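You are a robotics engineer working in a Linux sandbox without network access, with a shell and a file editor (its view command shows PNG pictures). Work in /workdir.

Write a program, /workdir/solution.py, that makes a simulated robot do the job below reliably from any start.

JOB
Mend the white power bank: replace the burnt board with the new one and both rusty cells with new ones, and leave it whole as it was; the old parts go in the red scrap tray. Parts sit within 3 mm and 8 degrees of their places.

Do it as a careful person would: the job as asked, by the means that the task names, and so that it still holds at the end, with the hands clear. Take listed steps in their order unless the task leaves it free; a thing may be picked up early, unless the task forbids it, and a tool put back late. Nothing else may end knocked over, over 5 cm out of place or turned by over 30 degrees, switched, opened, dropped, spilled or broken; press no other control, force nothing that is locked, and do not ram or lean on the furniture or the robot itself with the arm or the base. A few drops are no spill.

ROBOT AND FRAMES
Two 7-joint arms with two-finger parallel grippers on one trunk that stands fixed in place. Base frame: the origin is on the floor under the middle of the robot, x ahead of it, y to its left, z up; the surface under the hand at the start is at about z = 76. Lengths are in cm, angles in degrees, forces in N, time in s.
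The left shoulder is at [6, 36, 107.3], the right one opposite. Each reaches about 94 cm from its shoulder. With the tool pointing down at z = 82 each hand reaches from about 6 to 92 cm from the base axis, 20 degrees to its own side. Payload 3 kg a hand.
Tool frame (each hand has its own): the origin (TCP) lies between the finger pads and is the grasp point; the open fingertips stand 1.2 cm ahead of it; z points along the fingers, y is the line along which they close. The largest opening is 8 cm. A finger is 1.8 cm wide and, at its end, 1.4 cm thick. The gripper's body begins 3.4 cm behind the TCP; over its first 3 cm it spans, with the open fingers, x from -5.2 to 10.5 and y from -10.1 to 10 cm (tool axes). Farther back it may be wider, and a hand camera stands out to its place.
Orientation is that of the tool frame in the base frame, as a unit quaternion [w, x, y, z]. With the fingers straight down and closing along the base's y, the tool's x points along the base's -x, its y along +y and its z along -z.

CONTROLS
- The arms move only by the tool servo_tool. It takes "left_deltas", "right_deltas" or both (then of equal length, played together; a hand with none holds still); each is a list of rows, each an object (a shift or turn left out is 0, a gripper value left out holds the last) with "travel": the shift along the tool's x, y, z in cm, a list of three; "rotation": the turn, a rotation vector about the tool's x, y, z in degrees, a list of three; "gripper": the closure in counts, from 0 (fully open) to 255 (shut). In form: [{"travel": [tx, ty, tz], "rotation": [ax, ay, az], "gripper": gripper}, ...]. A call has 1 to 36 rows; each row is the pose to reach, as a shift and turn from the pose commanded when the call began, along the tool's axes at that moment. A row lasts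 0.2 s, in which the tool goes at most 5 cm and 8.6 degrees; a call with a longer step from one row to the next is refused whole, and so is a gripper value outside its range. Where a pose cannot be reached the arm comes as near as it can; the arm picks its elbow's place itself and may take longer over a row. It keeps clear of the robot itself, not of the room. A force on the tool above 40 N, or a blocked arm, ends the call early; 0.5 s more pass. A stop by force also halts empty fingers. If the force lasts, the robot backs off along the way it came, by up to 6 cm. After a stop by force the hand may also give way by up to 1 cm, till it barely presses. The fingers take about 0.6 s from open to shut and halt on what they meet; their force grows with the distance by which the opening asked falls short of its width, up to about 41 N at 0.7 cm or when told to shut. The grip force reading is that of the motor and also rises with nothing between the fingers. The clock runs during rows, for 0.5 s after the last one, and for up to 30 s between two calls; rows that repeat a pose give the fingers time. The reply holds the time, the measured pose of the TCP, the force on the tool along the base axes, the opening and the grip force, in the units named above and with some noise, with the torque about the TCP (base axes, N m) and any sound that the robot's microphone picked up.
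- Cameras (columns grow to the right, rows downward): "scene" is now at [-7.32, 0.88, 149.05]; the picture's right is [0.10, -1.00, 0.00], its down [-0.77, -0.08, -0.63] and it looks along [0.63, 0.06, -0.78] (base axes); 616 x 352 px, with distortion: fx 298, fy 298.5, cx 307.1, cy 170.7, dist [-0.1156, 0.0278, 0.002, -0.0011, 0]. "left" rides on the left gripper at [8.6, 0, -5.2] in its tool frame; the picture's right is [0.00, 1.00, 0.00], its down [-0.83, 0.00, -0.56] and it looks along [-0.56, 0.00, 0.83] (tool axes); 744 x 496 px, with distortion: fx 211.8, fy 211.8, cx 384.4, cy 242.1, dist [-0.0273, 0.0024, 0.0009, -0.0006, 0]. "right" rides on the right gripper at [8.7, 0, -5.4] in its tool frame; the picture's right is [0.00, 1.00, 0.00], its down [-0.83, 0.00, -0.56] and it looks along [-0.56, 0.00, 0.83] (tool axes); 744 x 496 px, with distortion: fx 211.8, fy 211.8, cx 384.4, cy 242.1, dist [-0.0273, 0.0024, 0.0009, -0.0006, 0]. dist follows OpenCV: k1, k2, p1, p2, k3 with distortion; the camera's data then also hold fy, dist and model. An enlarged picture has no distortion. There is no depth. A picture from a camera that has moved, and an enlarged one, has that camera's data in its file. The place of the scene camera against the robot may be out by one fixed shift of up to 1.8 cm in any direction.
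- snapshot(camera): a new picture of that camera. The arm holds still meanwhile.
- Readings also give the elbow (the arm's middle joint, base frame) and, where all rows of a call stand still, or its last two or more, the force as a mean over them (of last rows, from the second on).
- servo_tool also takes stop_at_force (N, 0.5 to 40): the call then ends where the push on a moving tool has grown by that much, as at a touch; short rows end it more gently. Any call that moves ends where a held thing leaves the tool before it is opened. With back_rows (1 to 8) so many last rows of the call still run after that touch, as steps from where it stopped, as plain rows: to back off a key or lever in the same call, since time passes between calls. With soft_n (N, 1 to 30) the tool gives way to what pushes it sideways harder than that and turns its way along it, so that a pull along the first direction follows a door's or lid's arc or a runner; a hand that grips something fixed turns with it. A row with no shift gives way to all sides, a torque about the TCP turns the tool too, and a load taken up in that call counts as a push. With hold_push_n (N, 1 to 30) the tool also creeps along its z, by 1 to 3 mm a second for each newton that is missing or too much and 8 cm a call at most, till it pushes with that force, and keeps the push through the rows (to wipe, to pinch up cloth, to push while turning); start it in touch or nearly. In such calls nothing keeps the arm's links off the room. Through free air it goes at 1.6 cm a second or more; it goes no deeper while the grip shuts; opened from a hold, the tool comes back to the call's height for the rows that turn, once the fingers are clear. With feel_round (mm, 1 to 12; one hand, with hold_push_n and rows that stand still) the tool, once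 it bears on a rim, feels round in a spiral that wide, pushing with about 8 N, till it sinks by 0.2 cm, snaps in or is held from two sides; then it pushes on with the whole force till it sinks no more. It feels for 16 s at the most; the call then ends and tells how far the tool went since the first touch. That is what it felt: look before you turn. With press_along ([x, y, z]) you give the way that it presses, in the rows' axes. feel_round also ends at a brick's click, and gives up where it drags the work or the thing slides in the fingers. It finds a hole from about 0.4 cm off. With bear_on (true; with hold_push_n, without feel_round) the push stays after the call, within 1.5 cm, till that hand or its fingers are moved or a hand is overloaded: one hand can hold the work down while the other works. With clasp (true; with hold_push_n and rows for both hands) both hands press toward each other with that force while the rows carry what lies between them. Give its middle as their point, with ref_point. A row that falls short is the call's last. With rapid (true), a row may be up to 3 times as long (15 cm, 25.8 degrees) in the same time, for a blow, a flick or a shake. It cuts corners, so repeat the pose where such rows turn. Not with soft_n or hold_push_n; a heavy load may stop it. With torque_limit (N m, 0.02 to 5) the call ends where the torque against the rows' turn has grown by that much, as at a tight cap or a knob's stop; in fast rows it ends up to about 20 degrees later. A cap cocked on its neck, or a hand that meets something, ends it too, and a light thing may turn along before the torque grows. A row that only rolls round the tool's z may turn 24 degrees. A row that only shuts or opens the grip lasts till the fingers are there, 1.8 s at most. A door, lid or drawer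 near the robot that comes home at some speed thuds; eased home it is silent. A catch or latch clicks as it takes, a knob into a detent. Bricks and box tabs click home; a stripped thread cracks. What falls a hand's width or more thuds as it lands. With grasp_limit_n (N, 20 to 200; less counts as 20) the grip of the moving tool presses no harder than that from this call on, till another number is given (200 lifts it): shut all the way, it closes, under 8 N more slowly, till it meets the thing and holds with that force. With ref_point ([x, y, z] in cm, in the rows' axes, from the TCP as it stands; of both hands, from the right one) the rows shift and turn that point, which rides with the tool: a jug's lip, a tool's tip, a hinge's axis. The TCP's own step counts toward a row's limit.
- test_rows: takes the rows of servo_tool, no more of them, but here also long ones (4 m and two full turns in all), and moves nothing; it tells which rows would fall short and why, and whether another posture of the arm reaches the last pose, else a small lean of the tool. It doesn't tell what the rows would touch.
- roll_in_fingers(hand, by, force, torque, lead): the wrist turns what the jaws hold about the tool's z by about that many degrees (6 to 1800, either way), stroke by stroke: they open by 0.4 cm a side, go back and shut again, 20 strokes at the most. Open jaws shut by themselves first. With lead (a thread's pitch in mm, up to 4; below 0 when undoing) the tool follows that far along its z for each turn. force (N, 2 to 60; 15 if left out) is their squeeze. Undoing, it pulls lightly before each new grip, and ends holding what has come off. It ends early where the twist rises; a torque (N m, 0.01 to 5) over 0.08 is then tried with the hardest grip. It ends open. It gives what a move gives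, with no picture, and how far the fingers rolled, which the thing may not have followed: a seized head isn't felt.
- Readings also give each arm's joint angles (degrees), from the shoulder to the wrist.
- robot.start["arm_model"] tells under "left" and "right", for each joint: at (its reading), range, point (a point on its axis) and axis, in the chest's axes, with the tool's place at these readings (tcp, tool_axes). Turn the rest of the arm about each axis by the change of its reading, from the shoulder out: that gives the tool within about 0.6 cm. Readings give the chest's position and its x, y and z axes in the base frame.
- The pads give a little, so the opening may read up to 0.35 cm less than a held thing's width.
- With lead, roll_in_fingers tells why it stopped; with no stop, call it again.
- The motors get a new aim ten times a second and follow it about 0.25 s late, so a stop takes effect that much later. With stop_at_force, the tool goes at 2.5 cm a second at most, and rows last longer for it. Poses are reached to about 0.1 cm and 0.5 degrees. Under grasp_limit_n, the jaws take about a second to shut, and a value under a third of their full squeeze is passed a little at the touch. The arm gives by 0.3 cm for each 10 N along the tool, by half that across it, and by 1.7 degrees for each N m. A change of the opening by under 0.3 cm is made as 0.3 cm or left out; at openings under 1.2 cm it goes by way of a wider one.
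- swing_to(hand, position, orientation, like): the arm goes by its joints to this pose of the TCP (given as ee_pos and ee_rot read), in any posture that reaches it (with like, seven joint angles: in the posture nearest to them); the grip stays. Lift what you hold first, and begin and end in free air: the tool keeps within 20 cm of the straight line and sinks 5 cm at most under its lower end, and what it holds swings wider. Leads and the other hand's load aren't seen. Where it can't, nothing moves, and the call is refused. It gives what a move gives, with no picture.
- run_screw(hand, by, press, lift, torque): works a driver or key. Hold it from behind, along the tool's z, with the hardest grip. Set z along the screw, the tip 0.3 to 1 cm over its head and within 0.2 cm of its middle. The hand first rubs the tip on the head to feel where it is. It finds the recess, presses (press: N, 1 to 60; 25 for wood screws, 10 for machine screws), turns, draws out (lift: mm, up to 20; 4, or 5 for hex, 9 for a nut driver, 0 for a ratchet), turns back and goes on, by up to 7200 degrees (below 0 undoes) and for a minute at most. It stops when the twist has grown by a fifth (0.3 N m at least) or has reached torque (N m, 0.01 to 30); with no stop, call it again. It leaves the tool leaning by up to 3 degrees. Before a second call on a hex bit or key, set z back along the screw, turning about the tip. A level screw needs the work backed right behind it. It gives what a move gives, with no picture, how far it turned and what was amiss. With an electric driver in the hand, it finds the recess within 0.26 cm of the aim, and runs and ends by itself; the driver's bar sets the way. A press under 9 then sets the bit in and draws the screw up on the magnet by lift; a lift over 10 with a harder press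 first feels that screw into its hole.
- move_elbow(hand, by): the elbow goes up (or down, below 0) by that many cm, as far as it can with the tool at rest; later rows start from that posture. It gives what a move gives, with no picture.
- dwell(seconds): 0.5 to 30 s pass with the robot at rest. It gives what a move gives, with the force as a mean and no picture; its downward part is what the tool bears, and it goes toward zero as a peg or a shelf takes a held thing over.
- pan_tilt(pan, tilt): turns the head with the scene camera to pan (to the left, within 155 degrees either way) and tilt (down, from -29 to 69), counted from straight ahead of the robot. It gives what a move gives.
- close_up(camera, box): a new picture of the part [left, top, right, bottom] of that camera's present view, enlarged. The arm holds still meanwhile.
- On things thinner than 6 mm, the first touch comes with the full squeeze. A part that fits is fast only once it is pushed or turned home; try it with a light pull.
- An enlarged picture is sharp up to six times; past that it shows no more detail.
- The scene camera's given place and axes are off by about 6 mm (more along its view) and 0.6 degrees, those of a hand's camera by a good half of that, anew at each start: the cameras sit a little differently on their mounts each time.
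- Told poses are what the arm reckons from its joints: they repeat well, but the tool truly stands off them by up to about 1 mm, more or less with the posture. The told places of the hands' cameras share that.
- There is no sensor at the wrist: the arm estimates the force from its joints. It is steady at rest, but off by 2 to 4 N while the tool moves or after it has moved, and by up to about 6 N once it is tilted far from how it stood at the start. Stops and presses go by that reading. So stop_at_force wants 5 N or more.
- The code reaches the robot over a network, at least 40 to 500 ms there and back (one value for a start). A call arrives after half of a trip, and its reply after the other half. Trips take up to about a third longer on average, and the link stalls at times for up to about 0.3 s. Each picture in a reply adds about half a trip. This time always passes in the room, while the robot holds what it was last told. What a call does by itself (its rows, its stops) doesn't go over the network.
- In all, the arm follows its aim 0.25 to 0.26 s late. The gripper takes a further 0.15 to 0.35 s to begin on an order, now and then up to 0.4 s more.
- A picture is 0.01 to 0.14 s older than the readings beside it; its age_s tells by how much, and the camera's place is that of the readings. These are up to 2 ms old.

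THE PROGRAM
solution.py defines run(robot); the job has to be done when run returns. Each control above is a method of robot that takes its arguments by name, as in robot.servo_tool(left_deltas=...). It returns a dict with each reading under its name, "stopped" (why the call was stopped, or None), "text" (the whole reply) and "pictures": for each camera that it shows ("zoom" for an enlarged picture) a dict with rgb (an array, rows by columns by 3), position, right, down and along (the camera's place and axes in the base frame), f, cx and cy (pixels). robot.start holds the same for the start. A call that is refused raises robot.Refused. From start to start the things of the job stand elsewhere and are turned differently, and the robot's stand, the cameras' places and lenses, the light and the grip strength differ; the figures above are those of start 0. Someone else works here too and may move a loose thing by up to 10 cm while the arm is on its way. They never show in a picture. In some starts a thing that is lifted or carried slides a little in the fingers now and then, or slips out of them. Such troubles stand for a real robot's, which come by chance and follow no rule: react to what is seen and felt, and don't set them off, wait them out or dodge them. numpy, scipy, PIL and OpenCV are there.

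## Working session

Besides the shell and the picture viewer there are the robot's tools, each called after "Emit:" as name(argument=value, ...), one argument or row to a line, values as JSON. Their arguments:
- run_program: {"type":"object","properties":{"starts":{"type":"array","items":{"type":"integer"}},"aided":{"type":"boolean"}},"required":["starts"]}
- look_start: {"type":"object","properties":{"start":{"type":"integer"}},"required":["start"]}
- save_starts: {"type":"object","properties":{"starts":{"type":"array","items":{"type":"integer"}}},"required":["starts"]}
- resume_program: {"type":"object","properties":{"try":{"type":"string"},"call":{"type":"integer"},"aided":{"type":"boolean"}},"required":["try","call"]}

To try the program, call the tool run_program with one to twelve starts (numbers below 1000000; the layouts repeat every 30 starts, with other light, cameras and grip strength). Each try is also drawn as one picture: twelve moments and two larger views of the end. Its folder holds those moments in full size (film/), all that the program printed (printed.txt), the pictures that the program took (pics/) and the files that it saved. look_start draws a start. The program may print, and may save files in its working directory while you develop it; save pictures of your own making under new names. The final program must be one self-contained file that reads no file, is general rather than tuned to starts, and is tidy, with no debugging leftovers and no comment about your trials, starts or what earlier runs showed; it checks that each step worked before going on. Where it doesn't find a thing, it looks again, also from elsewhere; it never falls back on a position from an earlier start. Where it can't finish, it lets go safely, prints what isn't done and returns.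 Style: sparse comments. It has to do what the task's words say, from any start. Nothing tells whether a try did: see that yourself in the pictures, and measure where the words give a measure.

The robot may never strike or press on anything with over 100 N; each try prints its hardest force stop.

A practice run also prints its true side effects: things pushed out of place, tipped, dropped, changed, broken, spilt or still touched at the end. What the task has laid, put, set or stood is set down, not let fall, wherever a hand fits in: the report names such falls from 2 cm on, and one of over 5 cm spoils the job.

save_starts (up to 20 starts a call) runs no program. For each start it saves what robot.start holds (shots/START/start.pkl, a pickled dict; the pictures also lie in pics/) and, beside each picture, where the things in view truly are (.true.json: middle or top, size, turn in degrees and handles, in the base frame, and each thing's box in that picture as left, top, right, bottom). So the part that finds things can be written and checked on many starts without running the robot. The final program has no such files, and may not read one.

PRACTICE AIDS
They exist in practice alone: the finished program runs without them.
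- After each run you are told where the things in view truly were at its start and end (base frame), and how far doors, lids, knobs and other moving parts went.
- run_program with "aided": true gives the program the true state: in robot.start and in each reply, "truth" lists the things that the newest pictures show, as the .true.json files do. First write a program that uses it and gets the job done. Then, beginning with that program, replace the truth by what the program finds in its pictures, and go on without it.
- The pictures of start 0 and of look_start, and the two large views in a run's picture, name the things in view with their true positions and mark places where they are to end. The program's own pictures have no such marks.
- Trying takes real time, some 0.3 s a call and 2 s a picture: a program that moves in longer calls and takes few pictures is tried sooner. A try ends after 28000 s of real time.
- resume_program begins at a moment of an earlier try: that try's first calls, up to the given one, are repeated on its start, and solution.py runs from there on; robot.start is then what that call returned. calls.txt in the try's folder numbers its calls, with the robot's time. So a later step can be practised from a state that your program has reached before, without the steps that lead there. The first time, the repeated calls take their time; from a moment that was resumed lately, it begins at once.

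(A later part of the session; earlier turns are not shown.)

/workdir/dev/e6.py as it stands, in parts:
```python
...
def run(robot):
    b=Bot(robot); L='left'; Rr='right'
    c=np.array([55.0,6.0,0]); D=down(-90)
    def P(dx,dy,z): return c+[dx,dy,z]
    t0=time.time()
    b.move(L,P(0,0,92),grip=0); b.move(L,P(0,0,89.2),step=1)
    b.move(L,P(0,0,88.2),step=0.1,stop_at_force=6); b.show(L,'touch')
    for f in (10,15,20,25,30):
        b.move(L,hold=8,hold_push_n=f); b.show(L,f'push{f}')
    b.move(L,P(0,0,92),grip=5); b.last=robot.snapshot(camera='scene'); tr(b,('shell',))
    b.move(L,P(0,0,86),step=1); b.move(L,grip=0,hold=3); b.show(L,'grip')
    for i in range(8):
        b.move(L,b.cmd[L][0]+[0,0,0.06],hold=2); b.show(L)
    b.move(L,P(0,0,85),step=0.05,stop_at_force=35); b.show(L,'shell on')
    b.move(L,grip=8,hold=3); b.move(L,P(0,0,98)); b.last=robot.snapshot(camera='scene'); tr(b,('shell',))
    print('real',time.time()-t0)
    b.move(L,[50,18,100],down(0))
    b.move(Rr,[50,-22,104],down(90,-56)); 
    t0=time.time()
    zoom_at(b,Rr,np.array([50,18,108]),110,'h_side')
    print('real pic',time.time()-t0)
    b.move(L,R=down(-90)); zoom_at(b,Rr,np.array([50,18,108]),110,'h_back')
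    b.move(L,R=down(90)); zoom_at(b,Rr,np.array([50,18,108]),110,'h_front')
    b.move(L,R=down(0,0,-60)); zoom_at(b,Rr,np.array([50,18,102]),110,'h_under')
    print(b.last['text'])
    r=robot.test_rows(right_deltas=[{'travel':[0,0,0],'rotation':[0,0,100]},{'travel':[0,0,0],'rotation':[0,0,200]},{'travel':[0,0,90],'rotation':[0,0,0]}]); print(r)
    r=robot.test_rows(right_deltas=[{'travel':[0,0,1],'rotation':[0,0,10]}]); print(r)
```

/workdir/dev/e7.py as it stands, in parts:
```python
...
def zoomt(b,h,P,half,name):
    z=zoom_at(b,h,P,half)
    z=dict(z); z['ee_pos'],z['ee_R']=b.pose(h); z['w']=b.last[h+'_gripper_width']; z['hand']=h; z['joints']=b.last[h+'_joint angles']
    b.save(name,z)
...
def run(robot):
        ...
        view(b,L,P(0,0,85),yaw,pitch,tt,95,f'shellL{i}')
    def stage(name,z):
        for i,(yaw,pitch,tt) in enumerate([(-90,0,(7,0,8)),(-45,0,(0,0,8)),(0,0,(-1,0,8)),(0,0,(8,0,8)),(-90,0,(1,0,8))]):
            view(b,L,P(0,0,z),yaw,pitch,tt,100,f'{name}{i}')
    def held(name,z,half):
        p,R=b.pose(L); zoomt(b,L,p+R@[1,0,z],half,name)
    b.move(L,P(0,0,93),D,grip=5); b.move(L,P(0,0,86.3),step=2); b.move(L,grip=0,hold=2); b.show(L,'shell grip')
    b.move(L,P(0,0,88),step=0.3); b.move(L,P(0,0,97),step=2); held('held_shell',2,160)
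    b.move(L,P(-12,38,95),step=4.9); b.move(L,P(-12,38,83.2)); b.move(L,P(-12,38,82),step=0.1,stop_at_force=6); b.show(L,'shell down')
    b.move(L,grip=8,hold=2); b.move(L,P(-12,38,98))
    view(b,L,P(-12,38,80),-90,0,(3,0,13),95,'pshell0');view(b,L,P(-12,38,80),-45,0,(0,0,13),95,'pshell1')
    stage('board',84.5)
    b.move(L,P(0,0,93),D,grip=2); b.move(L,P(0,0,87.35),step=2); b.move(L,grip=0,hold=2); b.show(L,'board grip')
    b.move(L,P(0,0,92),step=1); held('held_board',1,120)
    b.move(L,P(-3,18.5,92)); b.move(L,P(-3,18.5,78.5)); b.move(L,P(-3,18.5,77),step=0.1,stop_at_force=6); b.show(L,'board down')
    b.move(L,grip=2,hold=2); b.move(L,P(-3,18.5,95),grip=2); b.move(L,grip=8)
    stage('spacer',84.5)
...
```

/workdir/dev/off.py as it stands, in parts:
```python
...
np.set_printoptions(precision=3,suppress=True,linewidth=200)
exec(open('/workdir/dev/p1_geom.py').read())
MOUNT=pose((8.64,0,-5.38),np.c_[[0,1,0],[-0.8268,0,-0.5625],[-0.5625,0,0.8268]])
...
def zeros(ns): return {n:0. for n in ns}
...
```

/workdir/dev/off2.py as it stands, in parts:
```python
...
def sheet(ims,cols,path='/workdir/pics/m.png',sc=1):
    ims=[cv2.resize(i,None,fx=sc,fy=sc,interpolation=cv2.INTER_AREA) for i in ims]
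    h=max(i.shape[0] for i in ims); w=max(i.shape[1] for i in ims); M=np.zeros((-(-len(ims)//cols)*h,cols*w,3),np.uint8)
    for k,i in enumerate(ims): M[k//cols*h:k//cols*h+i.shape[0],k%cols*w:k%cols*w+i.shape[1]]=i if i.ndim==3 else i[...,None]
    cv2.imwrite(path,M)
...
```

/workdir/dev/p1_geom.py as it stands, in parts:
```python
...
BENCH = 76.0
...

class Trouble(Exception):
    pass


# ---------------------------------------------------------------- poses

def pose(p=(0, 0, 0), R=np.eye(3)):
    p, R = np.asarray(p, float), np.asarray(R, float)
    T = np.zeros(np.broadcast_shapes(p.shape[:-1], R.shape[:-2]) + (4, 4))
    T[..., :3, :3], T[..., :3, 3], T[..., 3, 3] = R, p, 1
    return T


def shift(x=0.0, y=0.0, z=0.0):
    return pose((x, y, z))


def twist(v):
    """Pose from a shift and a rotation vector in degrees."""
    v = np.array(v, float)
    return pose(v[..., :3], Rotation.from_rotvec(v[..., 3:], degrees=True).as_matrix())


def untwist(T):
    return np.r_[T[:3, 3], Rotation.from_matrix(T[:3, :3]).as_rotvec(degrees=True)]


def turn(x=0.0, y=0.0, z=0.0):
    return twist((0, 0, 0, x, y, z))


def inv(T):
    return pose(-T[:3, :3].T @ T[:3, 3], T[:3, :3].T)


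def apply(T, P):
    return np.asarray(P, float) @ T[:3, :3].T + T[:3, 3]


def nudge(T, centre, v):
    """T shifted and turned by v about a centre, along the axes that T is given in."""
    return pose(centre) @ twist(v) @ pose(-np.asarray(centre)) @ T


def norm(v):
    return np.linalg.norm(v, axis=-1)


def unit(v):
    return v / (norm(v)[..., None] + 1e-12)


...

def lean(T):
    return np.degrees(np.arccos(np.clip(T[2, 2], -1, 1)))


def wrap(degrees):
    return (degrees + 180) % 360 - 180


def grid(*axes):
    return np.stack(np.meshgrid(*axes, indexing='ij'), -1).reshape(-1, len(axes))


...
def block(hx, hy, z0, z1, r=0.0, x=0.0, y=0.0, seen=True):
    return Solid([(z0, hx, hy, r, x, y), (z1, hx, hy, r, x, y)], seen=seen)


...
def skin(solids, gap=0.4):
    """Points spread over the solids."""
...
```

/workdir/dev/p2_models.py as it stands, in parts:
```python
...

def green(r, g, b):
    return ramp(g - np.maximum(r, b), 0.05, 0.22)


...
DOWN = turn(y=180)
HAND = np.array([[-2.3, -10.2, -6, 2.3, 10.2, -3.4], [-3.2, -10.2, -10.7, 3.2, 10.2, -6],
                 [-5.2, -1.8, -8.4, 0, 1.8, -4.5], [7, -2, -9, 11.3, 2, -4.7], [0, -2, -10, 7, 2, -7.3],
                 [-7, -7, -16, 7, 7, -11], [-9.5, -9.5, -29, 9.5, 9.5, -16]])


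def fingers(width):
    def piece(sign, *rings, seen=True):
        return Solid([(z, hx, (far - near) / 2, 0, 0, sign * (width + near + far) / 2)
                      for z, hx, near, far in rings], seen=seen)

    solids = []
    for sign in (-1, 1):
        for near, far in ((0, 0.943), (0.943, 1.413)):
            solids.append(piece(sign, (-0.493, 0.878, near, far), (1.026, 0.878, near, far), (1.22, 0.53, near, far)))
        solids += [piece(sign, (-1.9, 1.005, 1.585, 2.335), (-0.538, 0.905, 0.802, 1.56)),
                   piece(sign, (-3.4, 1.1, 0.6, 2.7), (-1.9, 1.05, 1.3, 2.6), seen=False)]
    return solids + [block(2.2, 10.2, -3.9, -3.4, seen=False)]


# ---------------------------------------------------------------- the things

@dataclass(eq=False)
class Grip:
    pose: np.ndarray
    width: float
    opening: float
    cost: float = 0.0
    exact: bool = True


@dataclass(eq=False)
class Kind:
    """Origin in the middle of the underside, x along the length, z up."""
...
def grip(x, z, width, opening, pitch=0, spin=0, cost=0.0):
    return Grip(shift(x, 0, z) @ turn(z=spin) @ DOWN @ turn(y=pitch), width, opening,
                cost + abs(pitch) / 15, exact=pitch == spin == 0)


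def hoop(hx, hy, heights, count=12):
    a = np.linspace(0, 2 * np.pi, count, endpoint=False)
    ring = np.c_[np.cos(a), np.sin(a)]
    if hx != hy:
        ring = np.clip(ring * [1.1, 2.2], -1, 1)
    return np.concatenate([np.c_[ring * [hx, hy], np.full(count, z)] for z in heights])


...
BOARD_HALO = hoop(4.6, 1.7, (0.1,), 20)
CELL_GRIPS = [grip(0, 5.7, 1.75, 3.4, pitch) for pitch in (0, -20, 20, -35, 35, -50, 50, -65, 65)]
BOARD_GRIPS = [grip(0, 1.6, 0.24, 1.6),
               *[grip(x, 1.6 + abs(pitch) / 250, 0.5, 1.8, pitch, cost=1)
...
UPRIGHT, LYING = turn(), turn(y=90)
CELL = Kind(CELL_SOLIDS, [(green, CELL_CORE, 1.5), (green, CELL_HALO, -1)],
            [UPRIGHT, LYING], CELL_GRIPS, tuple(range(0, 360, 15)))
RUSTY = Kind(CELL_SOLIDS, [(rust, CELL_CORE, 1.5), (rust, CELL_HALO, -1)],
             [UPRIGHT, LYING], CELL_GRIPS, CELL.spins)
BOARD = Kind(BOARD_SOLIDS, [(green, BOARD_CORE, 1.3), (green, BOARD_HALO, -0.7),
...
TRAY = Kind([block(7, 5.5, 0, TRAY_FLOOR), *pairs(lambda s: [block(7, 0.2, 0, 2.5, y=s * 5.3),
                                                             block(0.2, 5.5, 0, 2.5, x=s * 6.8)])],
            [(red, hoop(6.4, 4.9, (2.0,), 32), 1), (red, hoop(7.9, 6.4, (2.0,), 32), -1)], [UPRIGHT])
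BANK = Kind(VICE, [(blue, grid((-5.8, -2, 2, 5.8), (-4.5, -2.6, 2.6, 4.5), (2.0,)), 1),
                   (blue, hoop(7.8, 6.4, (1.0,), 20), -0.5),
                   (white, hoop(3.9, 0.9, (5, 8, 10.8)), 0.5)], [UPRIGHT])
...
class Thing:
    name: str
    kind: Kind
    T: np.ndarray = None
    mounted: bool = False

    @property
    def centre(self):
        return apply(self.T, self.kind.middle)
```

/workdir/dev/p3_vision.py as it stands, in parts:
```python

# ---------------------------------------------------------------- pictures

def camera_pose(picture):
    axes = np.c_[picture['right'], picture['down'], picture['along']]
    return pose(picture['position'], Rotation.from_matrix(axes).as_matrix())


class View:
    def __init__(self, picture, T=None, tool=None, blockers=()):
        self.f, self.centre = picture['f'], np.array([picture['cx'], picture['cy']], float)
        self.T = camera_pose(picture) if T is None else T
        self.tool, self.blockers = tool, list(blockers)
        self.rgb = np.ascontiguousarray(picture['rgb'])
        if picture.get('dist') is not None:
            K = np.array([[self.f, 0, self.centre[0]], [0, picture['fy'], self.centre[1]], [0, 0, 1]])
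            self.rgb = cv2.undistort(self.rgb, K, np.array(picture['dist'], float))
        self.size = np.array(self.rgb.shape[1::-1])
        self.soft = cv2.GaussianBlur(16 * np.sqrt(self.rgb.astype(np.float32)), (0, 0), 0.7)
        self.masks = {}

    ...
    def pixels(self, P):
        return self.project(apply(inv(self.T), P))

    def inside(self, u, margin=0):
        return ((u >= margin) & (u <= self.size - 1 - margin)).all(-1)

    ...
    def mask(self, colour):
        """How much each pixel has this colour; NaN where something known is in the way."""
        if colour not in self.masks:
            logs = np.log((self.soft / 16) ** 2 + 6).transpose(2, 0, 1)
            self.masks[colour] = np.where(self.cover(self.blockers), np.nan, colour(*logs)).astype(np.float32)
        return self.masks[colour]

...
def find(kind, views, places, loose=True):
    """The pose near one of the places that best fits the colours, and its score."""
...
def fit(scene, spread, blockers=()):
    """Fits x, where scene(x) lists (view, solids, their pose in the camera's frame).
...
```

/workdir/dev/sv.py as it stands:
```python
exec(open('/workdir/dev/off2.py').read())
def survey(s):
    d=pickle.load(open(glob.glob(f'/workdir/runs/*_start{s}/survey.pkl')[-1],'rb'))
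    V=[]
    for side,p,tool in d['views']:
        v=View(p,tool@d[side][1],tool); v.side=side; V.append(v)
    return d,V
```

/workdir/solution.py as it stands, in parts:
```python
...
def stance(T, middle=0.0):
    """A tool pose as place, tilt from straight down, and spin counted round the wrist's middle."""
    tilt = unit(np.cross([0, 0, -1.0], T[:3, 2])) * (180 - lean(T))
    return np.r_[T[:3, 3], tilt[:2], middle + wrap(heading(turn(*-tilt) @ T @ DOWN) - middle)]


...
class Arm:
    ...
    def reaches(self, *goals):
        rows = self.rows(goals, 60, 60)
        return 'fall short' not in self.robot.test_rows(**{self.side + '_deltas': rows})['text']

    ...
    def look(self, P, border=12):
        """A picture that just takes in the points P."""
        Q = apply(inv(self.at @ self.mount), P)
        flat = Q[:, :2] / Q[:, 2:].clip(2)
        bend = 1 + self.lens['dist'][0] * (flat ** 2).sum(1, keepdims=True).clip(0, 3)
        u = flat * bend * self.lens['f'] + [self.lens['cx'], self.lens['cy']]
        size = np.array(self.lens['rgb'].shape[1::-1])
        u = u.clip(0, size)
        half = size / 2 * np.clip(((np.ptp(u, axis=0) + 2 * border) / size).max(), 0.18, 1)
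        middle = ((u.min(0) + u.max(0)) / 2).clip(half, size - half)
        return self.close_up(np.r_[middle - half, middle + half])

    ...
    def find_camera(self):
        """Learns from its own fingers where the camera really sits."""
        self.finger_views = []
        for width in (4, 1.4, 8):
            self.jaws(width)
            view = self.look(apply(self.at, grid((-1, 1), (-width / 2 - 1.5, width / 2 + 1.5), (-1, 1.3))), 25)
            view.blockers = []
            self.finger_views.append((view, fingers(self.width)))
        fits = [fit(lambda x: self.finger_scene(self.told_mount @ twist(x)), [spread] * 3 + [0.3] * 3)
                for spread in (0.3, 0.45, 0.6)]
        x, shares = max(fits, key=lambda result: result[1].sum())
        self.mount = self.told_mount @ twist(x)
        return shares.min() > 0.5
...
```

```bash
cd /workdir && python - <<'E'
import re
p='dev/p1_geom.py'; s=open(p).read()
s=s.replace('''class Trouble(Exception):
    pass
''','''class Trouble(Exception):
    """The job cannot go on."""


class Lost(Exception):
    """A thing is not where it was thought to be."""
''')
s=s.replace('''def lean(T):
    return np.degrees(np.arccos(np.clip(T[2, 2], -1, 1)))
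''','''def lean(T):
    return np.degrees(np.arccos(np.clip(T[..., 2, 2], -1, 1)))
''')
s=s.replace('''def nudge(T, centre, v):
    """T shifted and turned by v about a centre, along the axes that T is given in."""
    return pose(centre) @ twist(v) @ pose(-np.asarray(centre)) @ T
''','''def raised(T, height):
    return shift(z=height) @ T
''')
open(p,'w').write(s)

p='dev/p2_models.py'; s=open(p).read()
s=s.replace('''HAND = np.array([[-2.3, -10.2, -6, 2.3, 10.2, -3.4], [-3.2, -10.2, -10.7, 3.2, 10.2, -6],
                 [-5.2, -1.8, -8.4, 0, 1.8, -4.5], [7, -2, -9, 11.3, 2, -4.7], [0, -2, -10, 7, 2, -7.3],
                 [-7, -7, -16, 7, 7, -11], [-9.5, -9.5, -29, 9.5, 9.5, -16]])
''','''PALM = np.concatenate([
    skin([block(2.3, 10.2, -6, -3.4), block(3.2, 10.2, -10.7, -6), block(2.6, 1.8, -8.4, -4.5, x=-2.6),
          block(2.15, 2, -9, -4.7, x=9.15), block(3.5, 2, -10, -7.3, x=3.5)], 1.2),
    skin([block(7, 7, -16, -11), block(9.5, 9.5, -29, -16)], 2.5)])
''')
s=s.replace('''    return solids + [block(2.2, 10.2, -3.9, -3.4, seen=False)]
''','''    return solids + [block(2.2, 10.2, -3.9, -3.4, seen=False)]


def hand(*widths):
    return np.concatenate([PALM] + [skin(fingers(width)[:-1], 0.5) for width in widths])
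''')
s=s.replace('''    cost: float = 0.0
    exact: bool = True
''','''    cost: float
    exact: bool

    def __post_init__(self):
        self.hand = hand(self.width, self.opening)
''')
s=s.replace('''    return Grip(shift(x, 0, z) @ turn(z=spin) @ DOWN @ turn(y=pitch), width, opening,
                cost + abs(pitch) / 15, exact=pitch == spin == 0)''','''    return Grip(shift(x, 0, z) @ turn(z=spin) @ DOWN @ turn(y=pitch), width, opening, cost, pitch == spin == x == 0)''')
s=s.replace('''CELL_GRIPS = [grip(0, 5.7, 1.75, 3.4, pitch) for pitch in (0, -20, 20, -35, 35, -50, 50, -65, 65)]
''','''CELL_GRIPS = [grip(0, 5.7, 1.75, 3.4, pitch) for pitch in (0, -20, 20, -35, 35, -45, 45, -55, 55)]
RUSTY_GRIPS = [*[grip(0, 5.9, 1.75, 3.2, pitch) for pitch in (0, -20, 20, -30, 30)],
               *[grip(0, 3.2, 1.75, 3.4, pitch) for pitch in (-90, 90)]]
''')
s=s.replace("[UPRIGHT, LYING], CELL_GRIPS, CELL.spins)","[UPRIGHT, LYING], RUSTY_GRIPS, CELL.spins)")
s=s.replace("[(red, hoop(6.4, 4.9, (2.0,), 32), 1), (red,","[(red, hoop(6.7, 5.2, (2.3,), 32), 1.3), (red,").replace("hoop(7.9, 6.4, (2.0,), 32), -1)","hoop(7.7, 6.2, (2.5,), 32), -1)")
s=s.replace('''    mounted: bool = False

    @property
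    def centre(self):
        return apply(self.T, self.kind.middle)''','''    state: str = 'loose'

    @property
    def centre(self):
        return apply(self.T, self.kind.middle)

    @property
    def points(self):
        return apply(self.T, self.kind.skin)

    @property
    def body(self):
        return self.kind.solids, self.T''')
open(p,'w').write(s)
E
cat > dev/p4_arm.py <<'E'


# ---------------------------------------------------------------- an arm

def spin_of(T):
    Q = T @ DOWN
    return np.degrees(np.arctan2(Q[..., 1, 0] - Q[..., 0, 1], Q[..., 0, 0] + Q[..., 1, 1]))


def tool_pose(x, y, z, tilt_x=0.0, tilt_y=0.0, spin=0.0):
    return shift(x, y, z) @ turn(tilt_x, tilt_y) @ turn(z=spin) @ DOWN


def row(v):
    return {'travel': v[:3].tolist(), 'rotation': v[3:].tolist()}


class Arm:
    def __init__(self, robot, side):
        self.robot, self.side = robot, side
        self.sign = 1 if side == 'left' else -1
        self.shoulder = np.array([6, 36 * self.sign, 107.3])
        self.middle = -75 * self.sign
        self.rest = tool_pose(42, 48 * self.sign, 107)
        self.read(robot.start)
        self.aim = self.at
        self.lens = robot.start['pictures'][side]
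        self.mount = self.told_mount = inv(self.at) @ camera_pose(self.lens)
        self.load = self.grip = self.hold = None

    def read(self, reply):
        w, x, y, z = reply[self.side + '_ee_rot']
        self.at = pose(reply[self.side + '_ee_pos'], Rotation.from_quat([x, y, z, w]).as_matrix())
        self.width, self.elbow = reply[self.side + '_gripper_width'], reply[self.side + '_elbow']
        self.stopped, self.text = reply.get('stopped'), reply.get('text', '')

    def span(self, T):
        """From shoulder to wrist; the arm is straight at 72."""
        axis = T[..., :3, 2]
        wrist = T[..., :3, 3] - 21 * axis - self.shoulder
        return norm(wrist - 8.8 * unit(wrist - axis * (wrist * axis).sum(-1, keepdims=True)))

    def strain(self, T):
        tilt, spin, span = 180 - lean(T), abs(wrap(spin_of(T) - self.middle)), self.span(T)
        cost = tilt / 15 + (spin / 80) ** 2 + (np.maximum(span - 60, 34 - span).clip(0) / 4) ** 2
        return np.where((tilt < 57) & (spin < 135) & (span < 69), cost, np.inf)

    def within_reach(self, T, span):
        while self.span(T) > span:
            T = pose(0.3 * unit((self.shoulder - T[:3, 3]) * [1, 1, 0])) @ T
        return T

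    def stance(self, T):
        """A tool pose as place, tilt from straight down, and spin counted round the wrist's middle."""
        tilt = unit(np.cross([0, 0, -1.0], T[:3, 2])) * (180 - lean(T))
        return np.r_[T[:3, 3], tilt[:2], self.middle + wrap(spin_of(T) - self.middle)]

    def path(self, poses, pace, swivel):
        stances, path = [self.stance(T) for T in poses], []
        for a, b in zip(stances, stances[1:]):
            d = b - a
            count = int(max(norm(d[:3]) / pace, (norm(d[3:5]) + abs(d[5])) / swivel)) + 1
            path += [tool_pose(*(a + d * k / count)) for k in range(1, count + 1)]
        return path

    def rows(self, path):
        return [row(untwist(inv(self.aim) @ T)) for T in path]

    def servo(self, rows, **options):
        self.read(self.robot.servo_tool(**{self.side + '_deltas': rows}, **options))
        self.aim = self.aim @ twist(np.r_[rows[-1]['travel'], rows[-1]['rotation']])
        if self.stopped or 'hold_push_n' in options or self.miss(self.aim) > 0.8:
            self.aim = self.at
        if self.load:
            self.load.T = self.at @ self.hold

    def miss(self, T):
        v = untwist(inv(self.at) @ T)
        return max(norm(v[:3]), norm(v[3:]) / 8)

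    def go(self, *goals, pace=4.5, touch=None):
        """Moves straight through the goals; False if a touch or anything else ended the move early."""
        options = {'stop_at_force': touch} if touch else {}
        path = self.path([self.aim, *goals], pace, 8)
        path += path[-1:] * 2
        for k in range(0, len(path), 21):
            self.servo(self.rows(path[k:k + 21]), **options)
            if self.stopped or self.miss(path[:k + 21][-1]) > 0.8:
                return False
        return True

    def settle(self, T):
        """The servo skips tiny steps, so each axis that is off steps away and comes back."""
        fine = np.array([0.03, 0.03, 0.15, 0.2, 0.2, 0.25])
        for _ in range(5):
            error = untwist(inv(self.at) @ T)
            wrong = abs(error) > fine
            if not wrong.any():
                break
            away = wrong * -np.sign(error) * np.repeat((0.16, 0.7), 3)
            self.servo([row(away)] * 2 + [row(wrong * (error - 0.7 * error.clip(-fine, fine)))] * 4)

    def reaches(self, *goals):
        rows = self.rows(self.path([self.aim, *goals], 60, 60))
        return 'fall short' not in self.robot.test_rows(**{self.side + '_deltas': rows})['text']

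    def jaws(self, width):
        self.servo([{**row(np.zeros(6)), 'gripper': int(round(255 * (1 - width / 8)))}] * 2)

    def close_up(self, box):
        picture = self.robot.close_up(camera=self.side, box=[int(v) for v in box])['pictures']['zoom']
        self.at = pose(self.at[:3, 3], (camera_pose(picture) @ inv(self.told_mount))[:3, :3])
        return View(picture, self.at @ self.mount, [(fingers(self.width), self.at)])

    def look(self, P, border=12):
        """A picture that just takes in the points P."""
        Q = apply(inv(self.at @ self.mount), P)
        flat = Q[:, :2] / Q[:, 2:].clip(2)
        bend = 1 + self.lens['dist'][0] * (flat ** 2).sum(1, keepdims=True).clip(0, 3)
        u = flat * bend * self.lens['f'] + [self.lens['cx'], self.lens['cy']]
        size = np.array(self.lens['rgb'].shape[1::-1])
        u = u.clip(0, size)
        half = size / 2 * np.clip(((np.ptp(u, axis=0) + 2 * border) / size).max(), 0.18, 1)
        middle = ((u.min(0) + u.max(0)) / 2).clip(half, size - half)
        return self.close_up(np.r_[middle - half, middle + half])

    def overview(self):
        height, width = self.lens['rgb'].shape[:2]
        left = self.lens['cx'] - 0.37 * width
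        view = self.close_up([left, 0, left + 0.74 * width, 0.74 * height])
        if self.load:
            view.blockers.append(self.load.body)
        return view

    def find_camera(self):
        """Learns from its own fingers where the camera really sits."""
        seen = []
        for width in (4, 1.4, 8):
            self.jaws(width)
            view = self.look(apply(self.at, grid((-1, 1), (-width / 2 - 1.5, width / 2 + 1.5), (-1, 1.3))), 25)
            view.blockers = []
            seen.append((view, fingers(self.width)))

        def scene(x):
            return [(view, solids, inv(self.told_mount @ twist(x))) for view, solids in seen]

        fits = [fit(scene, [spread] * 3 + [0.3] * 3) for spread in (0.3, 0.45, 0.6)]
        x, shares = max(fits, key=lambda result: result[1].sum())
        self.mount = self.told_mount @ twist(x)
        return shares.min() > 0.5
E
sed -i 's/def __init__(self, picture, T=None, tool=None, blockers=()):/def __init__(self, picture, T=None, blockers=()):/; s/self.tool, self.blockers = tool, list(blockers)/self.blockers = list(blockers)/' dev/p3_vision.py
cat > dev/p5_bench.py <<'E'


# ---------------------------------------------------------------- the bench

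class Bench:
    """Maps of the bench seen from above: where it is bare, and how high the clutter stands."""
    STEP, SHAPE = 0.25, (240, 400)
    MARGINS = ((0.3, 0.1, np.inf), (0.8, 0.2, 4), (1.6, 0.3, 1.5))

    def __init__(self, middle):
        self.corner = middle[:2] - self.STEP * np.array(self.SHAPE) / 2
        self.places = self.corner + self.STEP * grid(*map(np.arange, self.SHAPE))
        self.bare = np.zeros(self.SHAPE, bool)
        self.clutter = np.full(self.SHAPE, -np.inf)

    def cells(self, P):
        return tuple(((P[..., :2] - self.corner) / self.STEP + 0.5).clip(0, np.array(self.SHAPE) - 1).astype(int).T)

    def widen(self, image, radius):
        size = 2 * int(np.ceil(radius / self.STEP)) + 1
        disc = cv2.getStructuringElement(cv2.MORPH_ELLIPSE, (size, size))
        return cv2.dilate(image.astype(np.float32), disc).astype(image.dtype)

    def distance(self, mask):
        return self.STEP * ndimage.distance_transform_edt(~mask)

    def stack(self, P):
        heights = np.full(self.SHAPE, -np.inf)
        np.maximum.at(heights, self.cells(P), P[:, 2])
        return heights

    def level(self, view, image, z):
        """The image laid on the level plane at height z."""
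        lens = np.array([[view.f, 0, view.centre[0]], [0, view.f, view.centre[1]], [0, 0, 1]])
        plane = np.array([[0, self.STEP, self.corner[0]], [self.STEP, 0, self.corner[1]], [0, 0, z], [0, 0, 1]])
        return cv2.warpPerspective(image, lens @ inv(view.T)[:3] @ plane, self.SHAPE[::-1],
                                   flags=cv2.INTER_LINEAR | cv2.WARP_INVERSE_MAP, borderValue=(np.nan,) * 4)

    def relief(self, views):
        """Points where the edges of most pictures meet, each the best one along its lines of sight."""
        greys = [cv2.GaussianBlur(view.mask(brightness), (0, 0), 0.6) for view in views]
        heights, agreement = BENCH + np.arange(-0.6, 24, 0.3), []
        for z in heights:
            total, count = np.zeros((2,) + self.SHAPE, np.float32), np.zeros(self.SHAPE, np.float32)
            for view, grey in zip(views, greys):
                image = self.level(view, grey, z)
                slope = np.array([cv2.Sobel(image, -1, dx, 1 - dx, scale=1 / 8) for dx in (0, 1)])
                slope /= cv2.magnitude(*slope) + 2.5
                count += np.isfinite(slope[0])
                total += cv2.patchNaNs(slope, 0)
            agreement.append(cv2.blur(cv2.magnitude(*total) / (count + 1.5), (3, 3)))
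        agreement = np.array(agreement)
        level, *cell = np.nonzero((agreement > 0.3) & (agreement == ndimage.maximum_filter1d(agreement, 5, 0)))
        P, score = np.c_[self.corner + self.STEP * np.transpose(cell), heights[level]], agreement[(level, *cell)]
        wins, seen = np.zeros(len(P)), np.zeros(len(P))
        for view, grey in zip(views, greys):
            u = view.pixels(P)
            pixel = tuple(u.clip(0, view.size - 1).round().astype(int).T[::-1])
            shown = view.inside(u) & np.isfinite(grey[pixel])
            best = np.zeros_like(grey)
            np.maximum.at(best, pixel, score * shown)
            wins += shown & (score > 0.95 * cv2.dilate(best, np.ones((3, 3)))[pixel])
            seen += shown
        return P[wins > 0.45 * (seen + 2)]

    def chart(self, views, things):
        tint = np.ma.median(np.ma.masked_invalid(
            [[self.level(view, view.mask(colour), BENCH) for colour in (warmth, greenness)] for view in views]), 0)
        usual = np.ma.median(tint[:, 40:160].reshape(2, -1), 1).filled()
        self.bare = norm(tint.filled(9).transpose(1, 2, 0) - usual) < 0.6 * norm(usual)
        self.bare = ndimage.binary_opening(self.bare, iterations=3)
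        on_bench = self.distance(~np.maximum.accumulate(self.bare, axis=0)) > 1.5
        known = np.isfinite(self.stack(np.concatenate([thing.points for thing in things])))
        counts = on_bench & (self.distance(~self.bare) < 0.8) & (self.distance(known) > 0.8)
        self.clutter = np.where(counts, self.stack(self.relief(views)), -np.inf)
        self.clutter[self.clutter < BENCH + 1] = -np.inf

    def heights(self, things):
        """The heights of clutter and things, grown by each margin."""
        tops = np.maximum(self.clutter, self.stack(np.concatenate([thing.points for thing in things])))
        return [self.widen(np.maximum(tops, BENCH), wide) + high for wide, high, _ in self.MARGINS]

    def crowding(self, heights, P):
        cells = self.cells(P)
        return next((cost for tops, (_, _, cost) in zip(heights, self.MARGINS) if (P[:, 2] < tops[cells]).any()), 0)
E
python - <<'E'
p='/workdir/dev/p2_models.py'; s=open(p).read()
s=s.replace('''def green(r, g, b):''','''def brightness(r, g, b):
    return 16 * np.exp((r + g + b) / 6)


def warmth(r, g, b):
    return r - b


def greenness(r, g, b):
    return 2 * g - r - b


def green(r, g, b):''')
open(p,'w').write(s)
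E
sed -i 's/View(p,tool@d\[side\]\[1\],tool)/View(p,tool@d[side][1])/' dev/sv.py
sed -i 's/tool@MT\[p\[.hand.\]\],tool,/tool@MT[p["hand"]],/; s/v.w=p\[.w.\];/v.w=p["w"]; v.tool=tool;/' dev/t1.py
cat > /tmp/c.py <<'E'
exec(open('/workdir/dev/sv.py').read())
def showmap(b,things=()):
    H=np.maximum(b.clutter,BENCH-1)
    im=cv2.applyColorMap(((H-BENCH+1)*15).clip(0,255).astype(np.uint8),cv2.COLORMAP_TURBO)
    im[b.bare&(H<BENCH)]=(60,80,100)
    for t in things: im[b.cells(t.points)]=255
    return im
ims=[]
for s in (10,19):
    d,V=survey(s); B=d['B']; V=V[:11:2]+V[11::2]
    b=Bench(B[:3,3]); t=time.time()
    th=[Thing('b',BANK,B)]; sc,T=find(TRAY,V,b.places[::7],False); print(sc); th.append(Thing('t',TRAY,T))
    b.chart(V,th); print(time.time()-t); ims.append(showmap(b,th))
sheet(ims,2,sc=2)
E
python /tmp/c.py
```

```text
1.2678259633806725
9.58582615852356
1.2653280335168045
7.778028249740601
```

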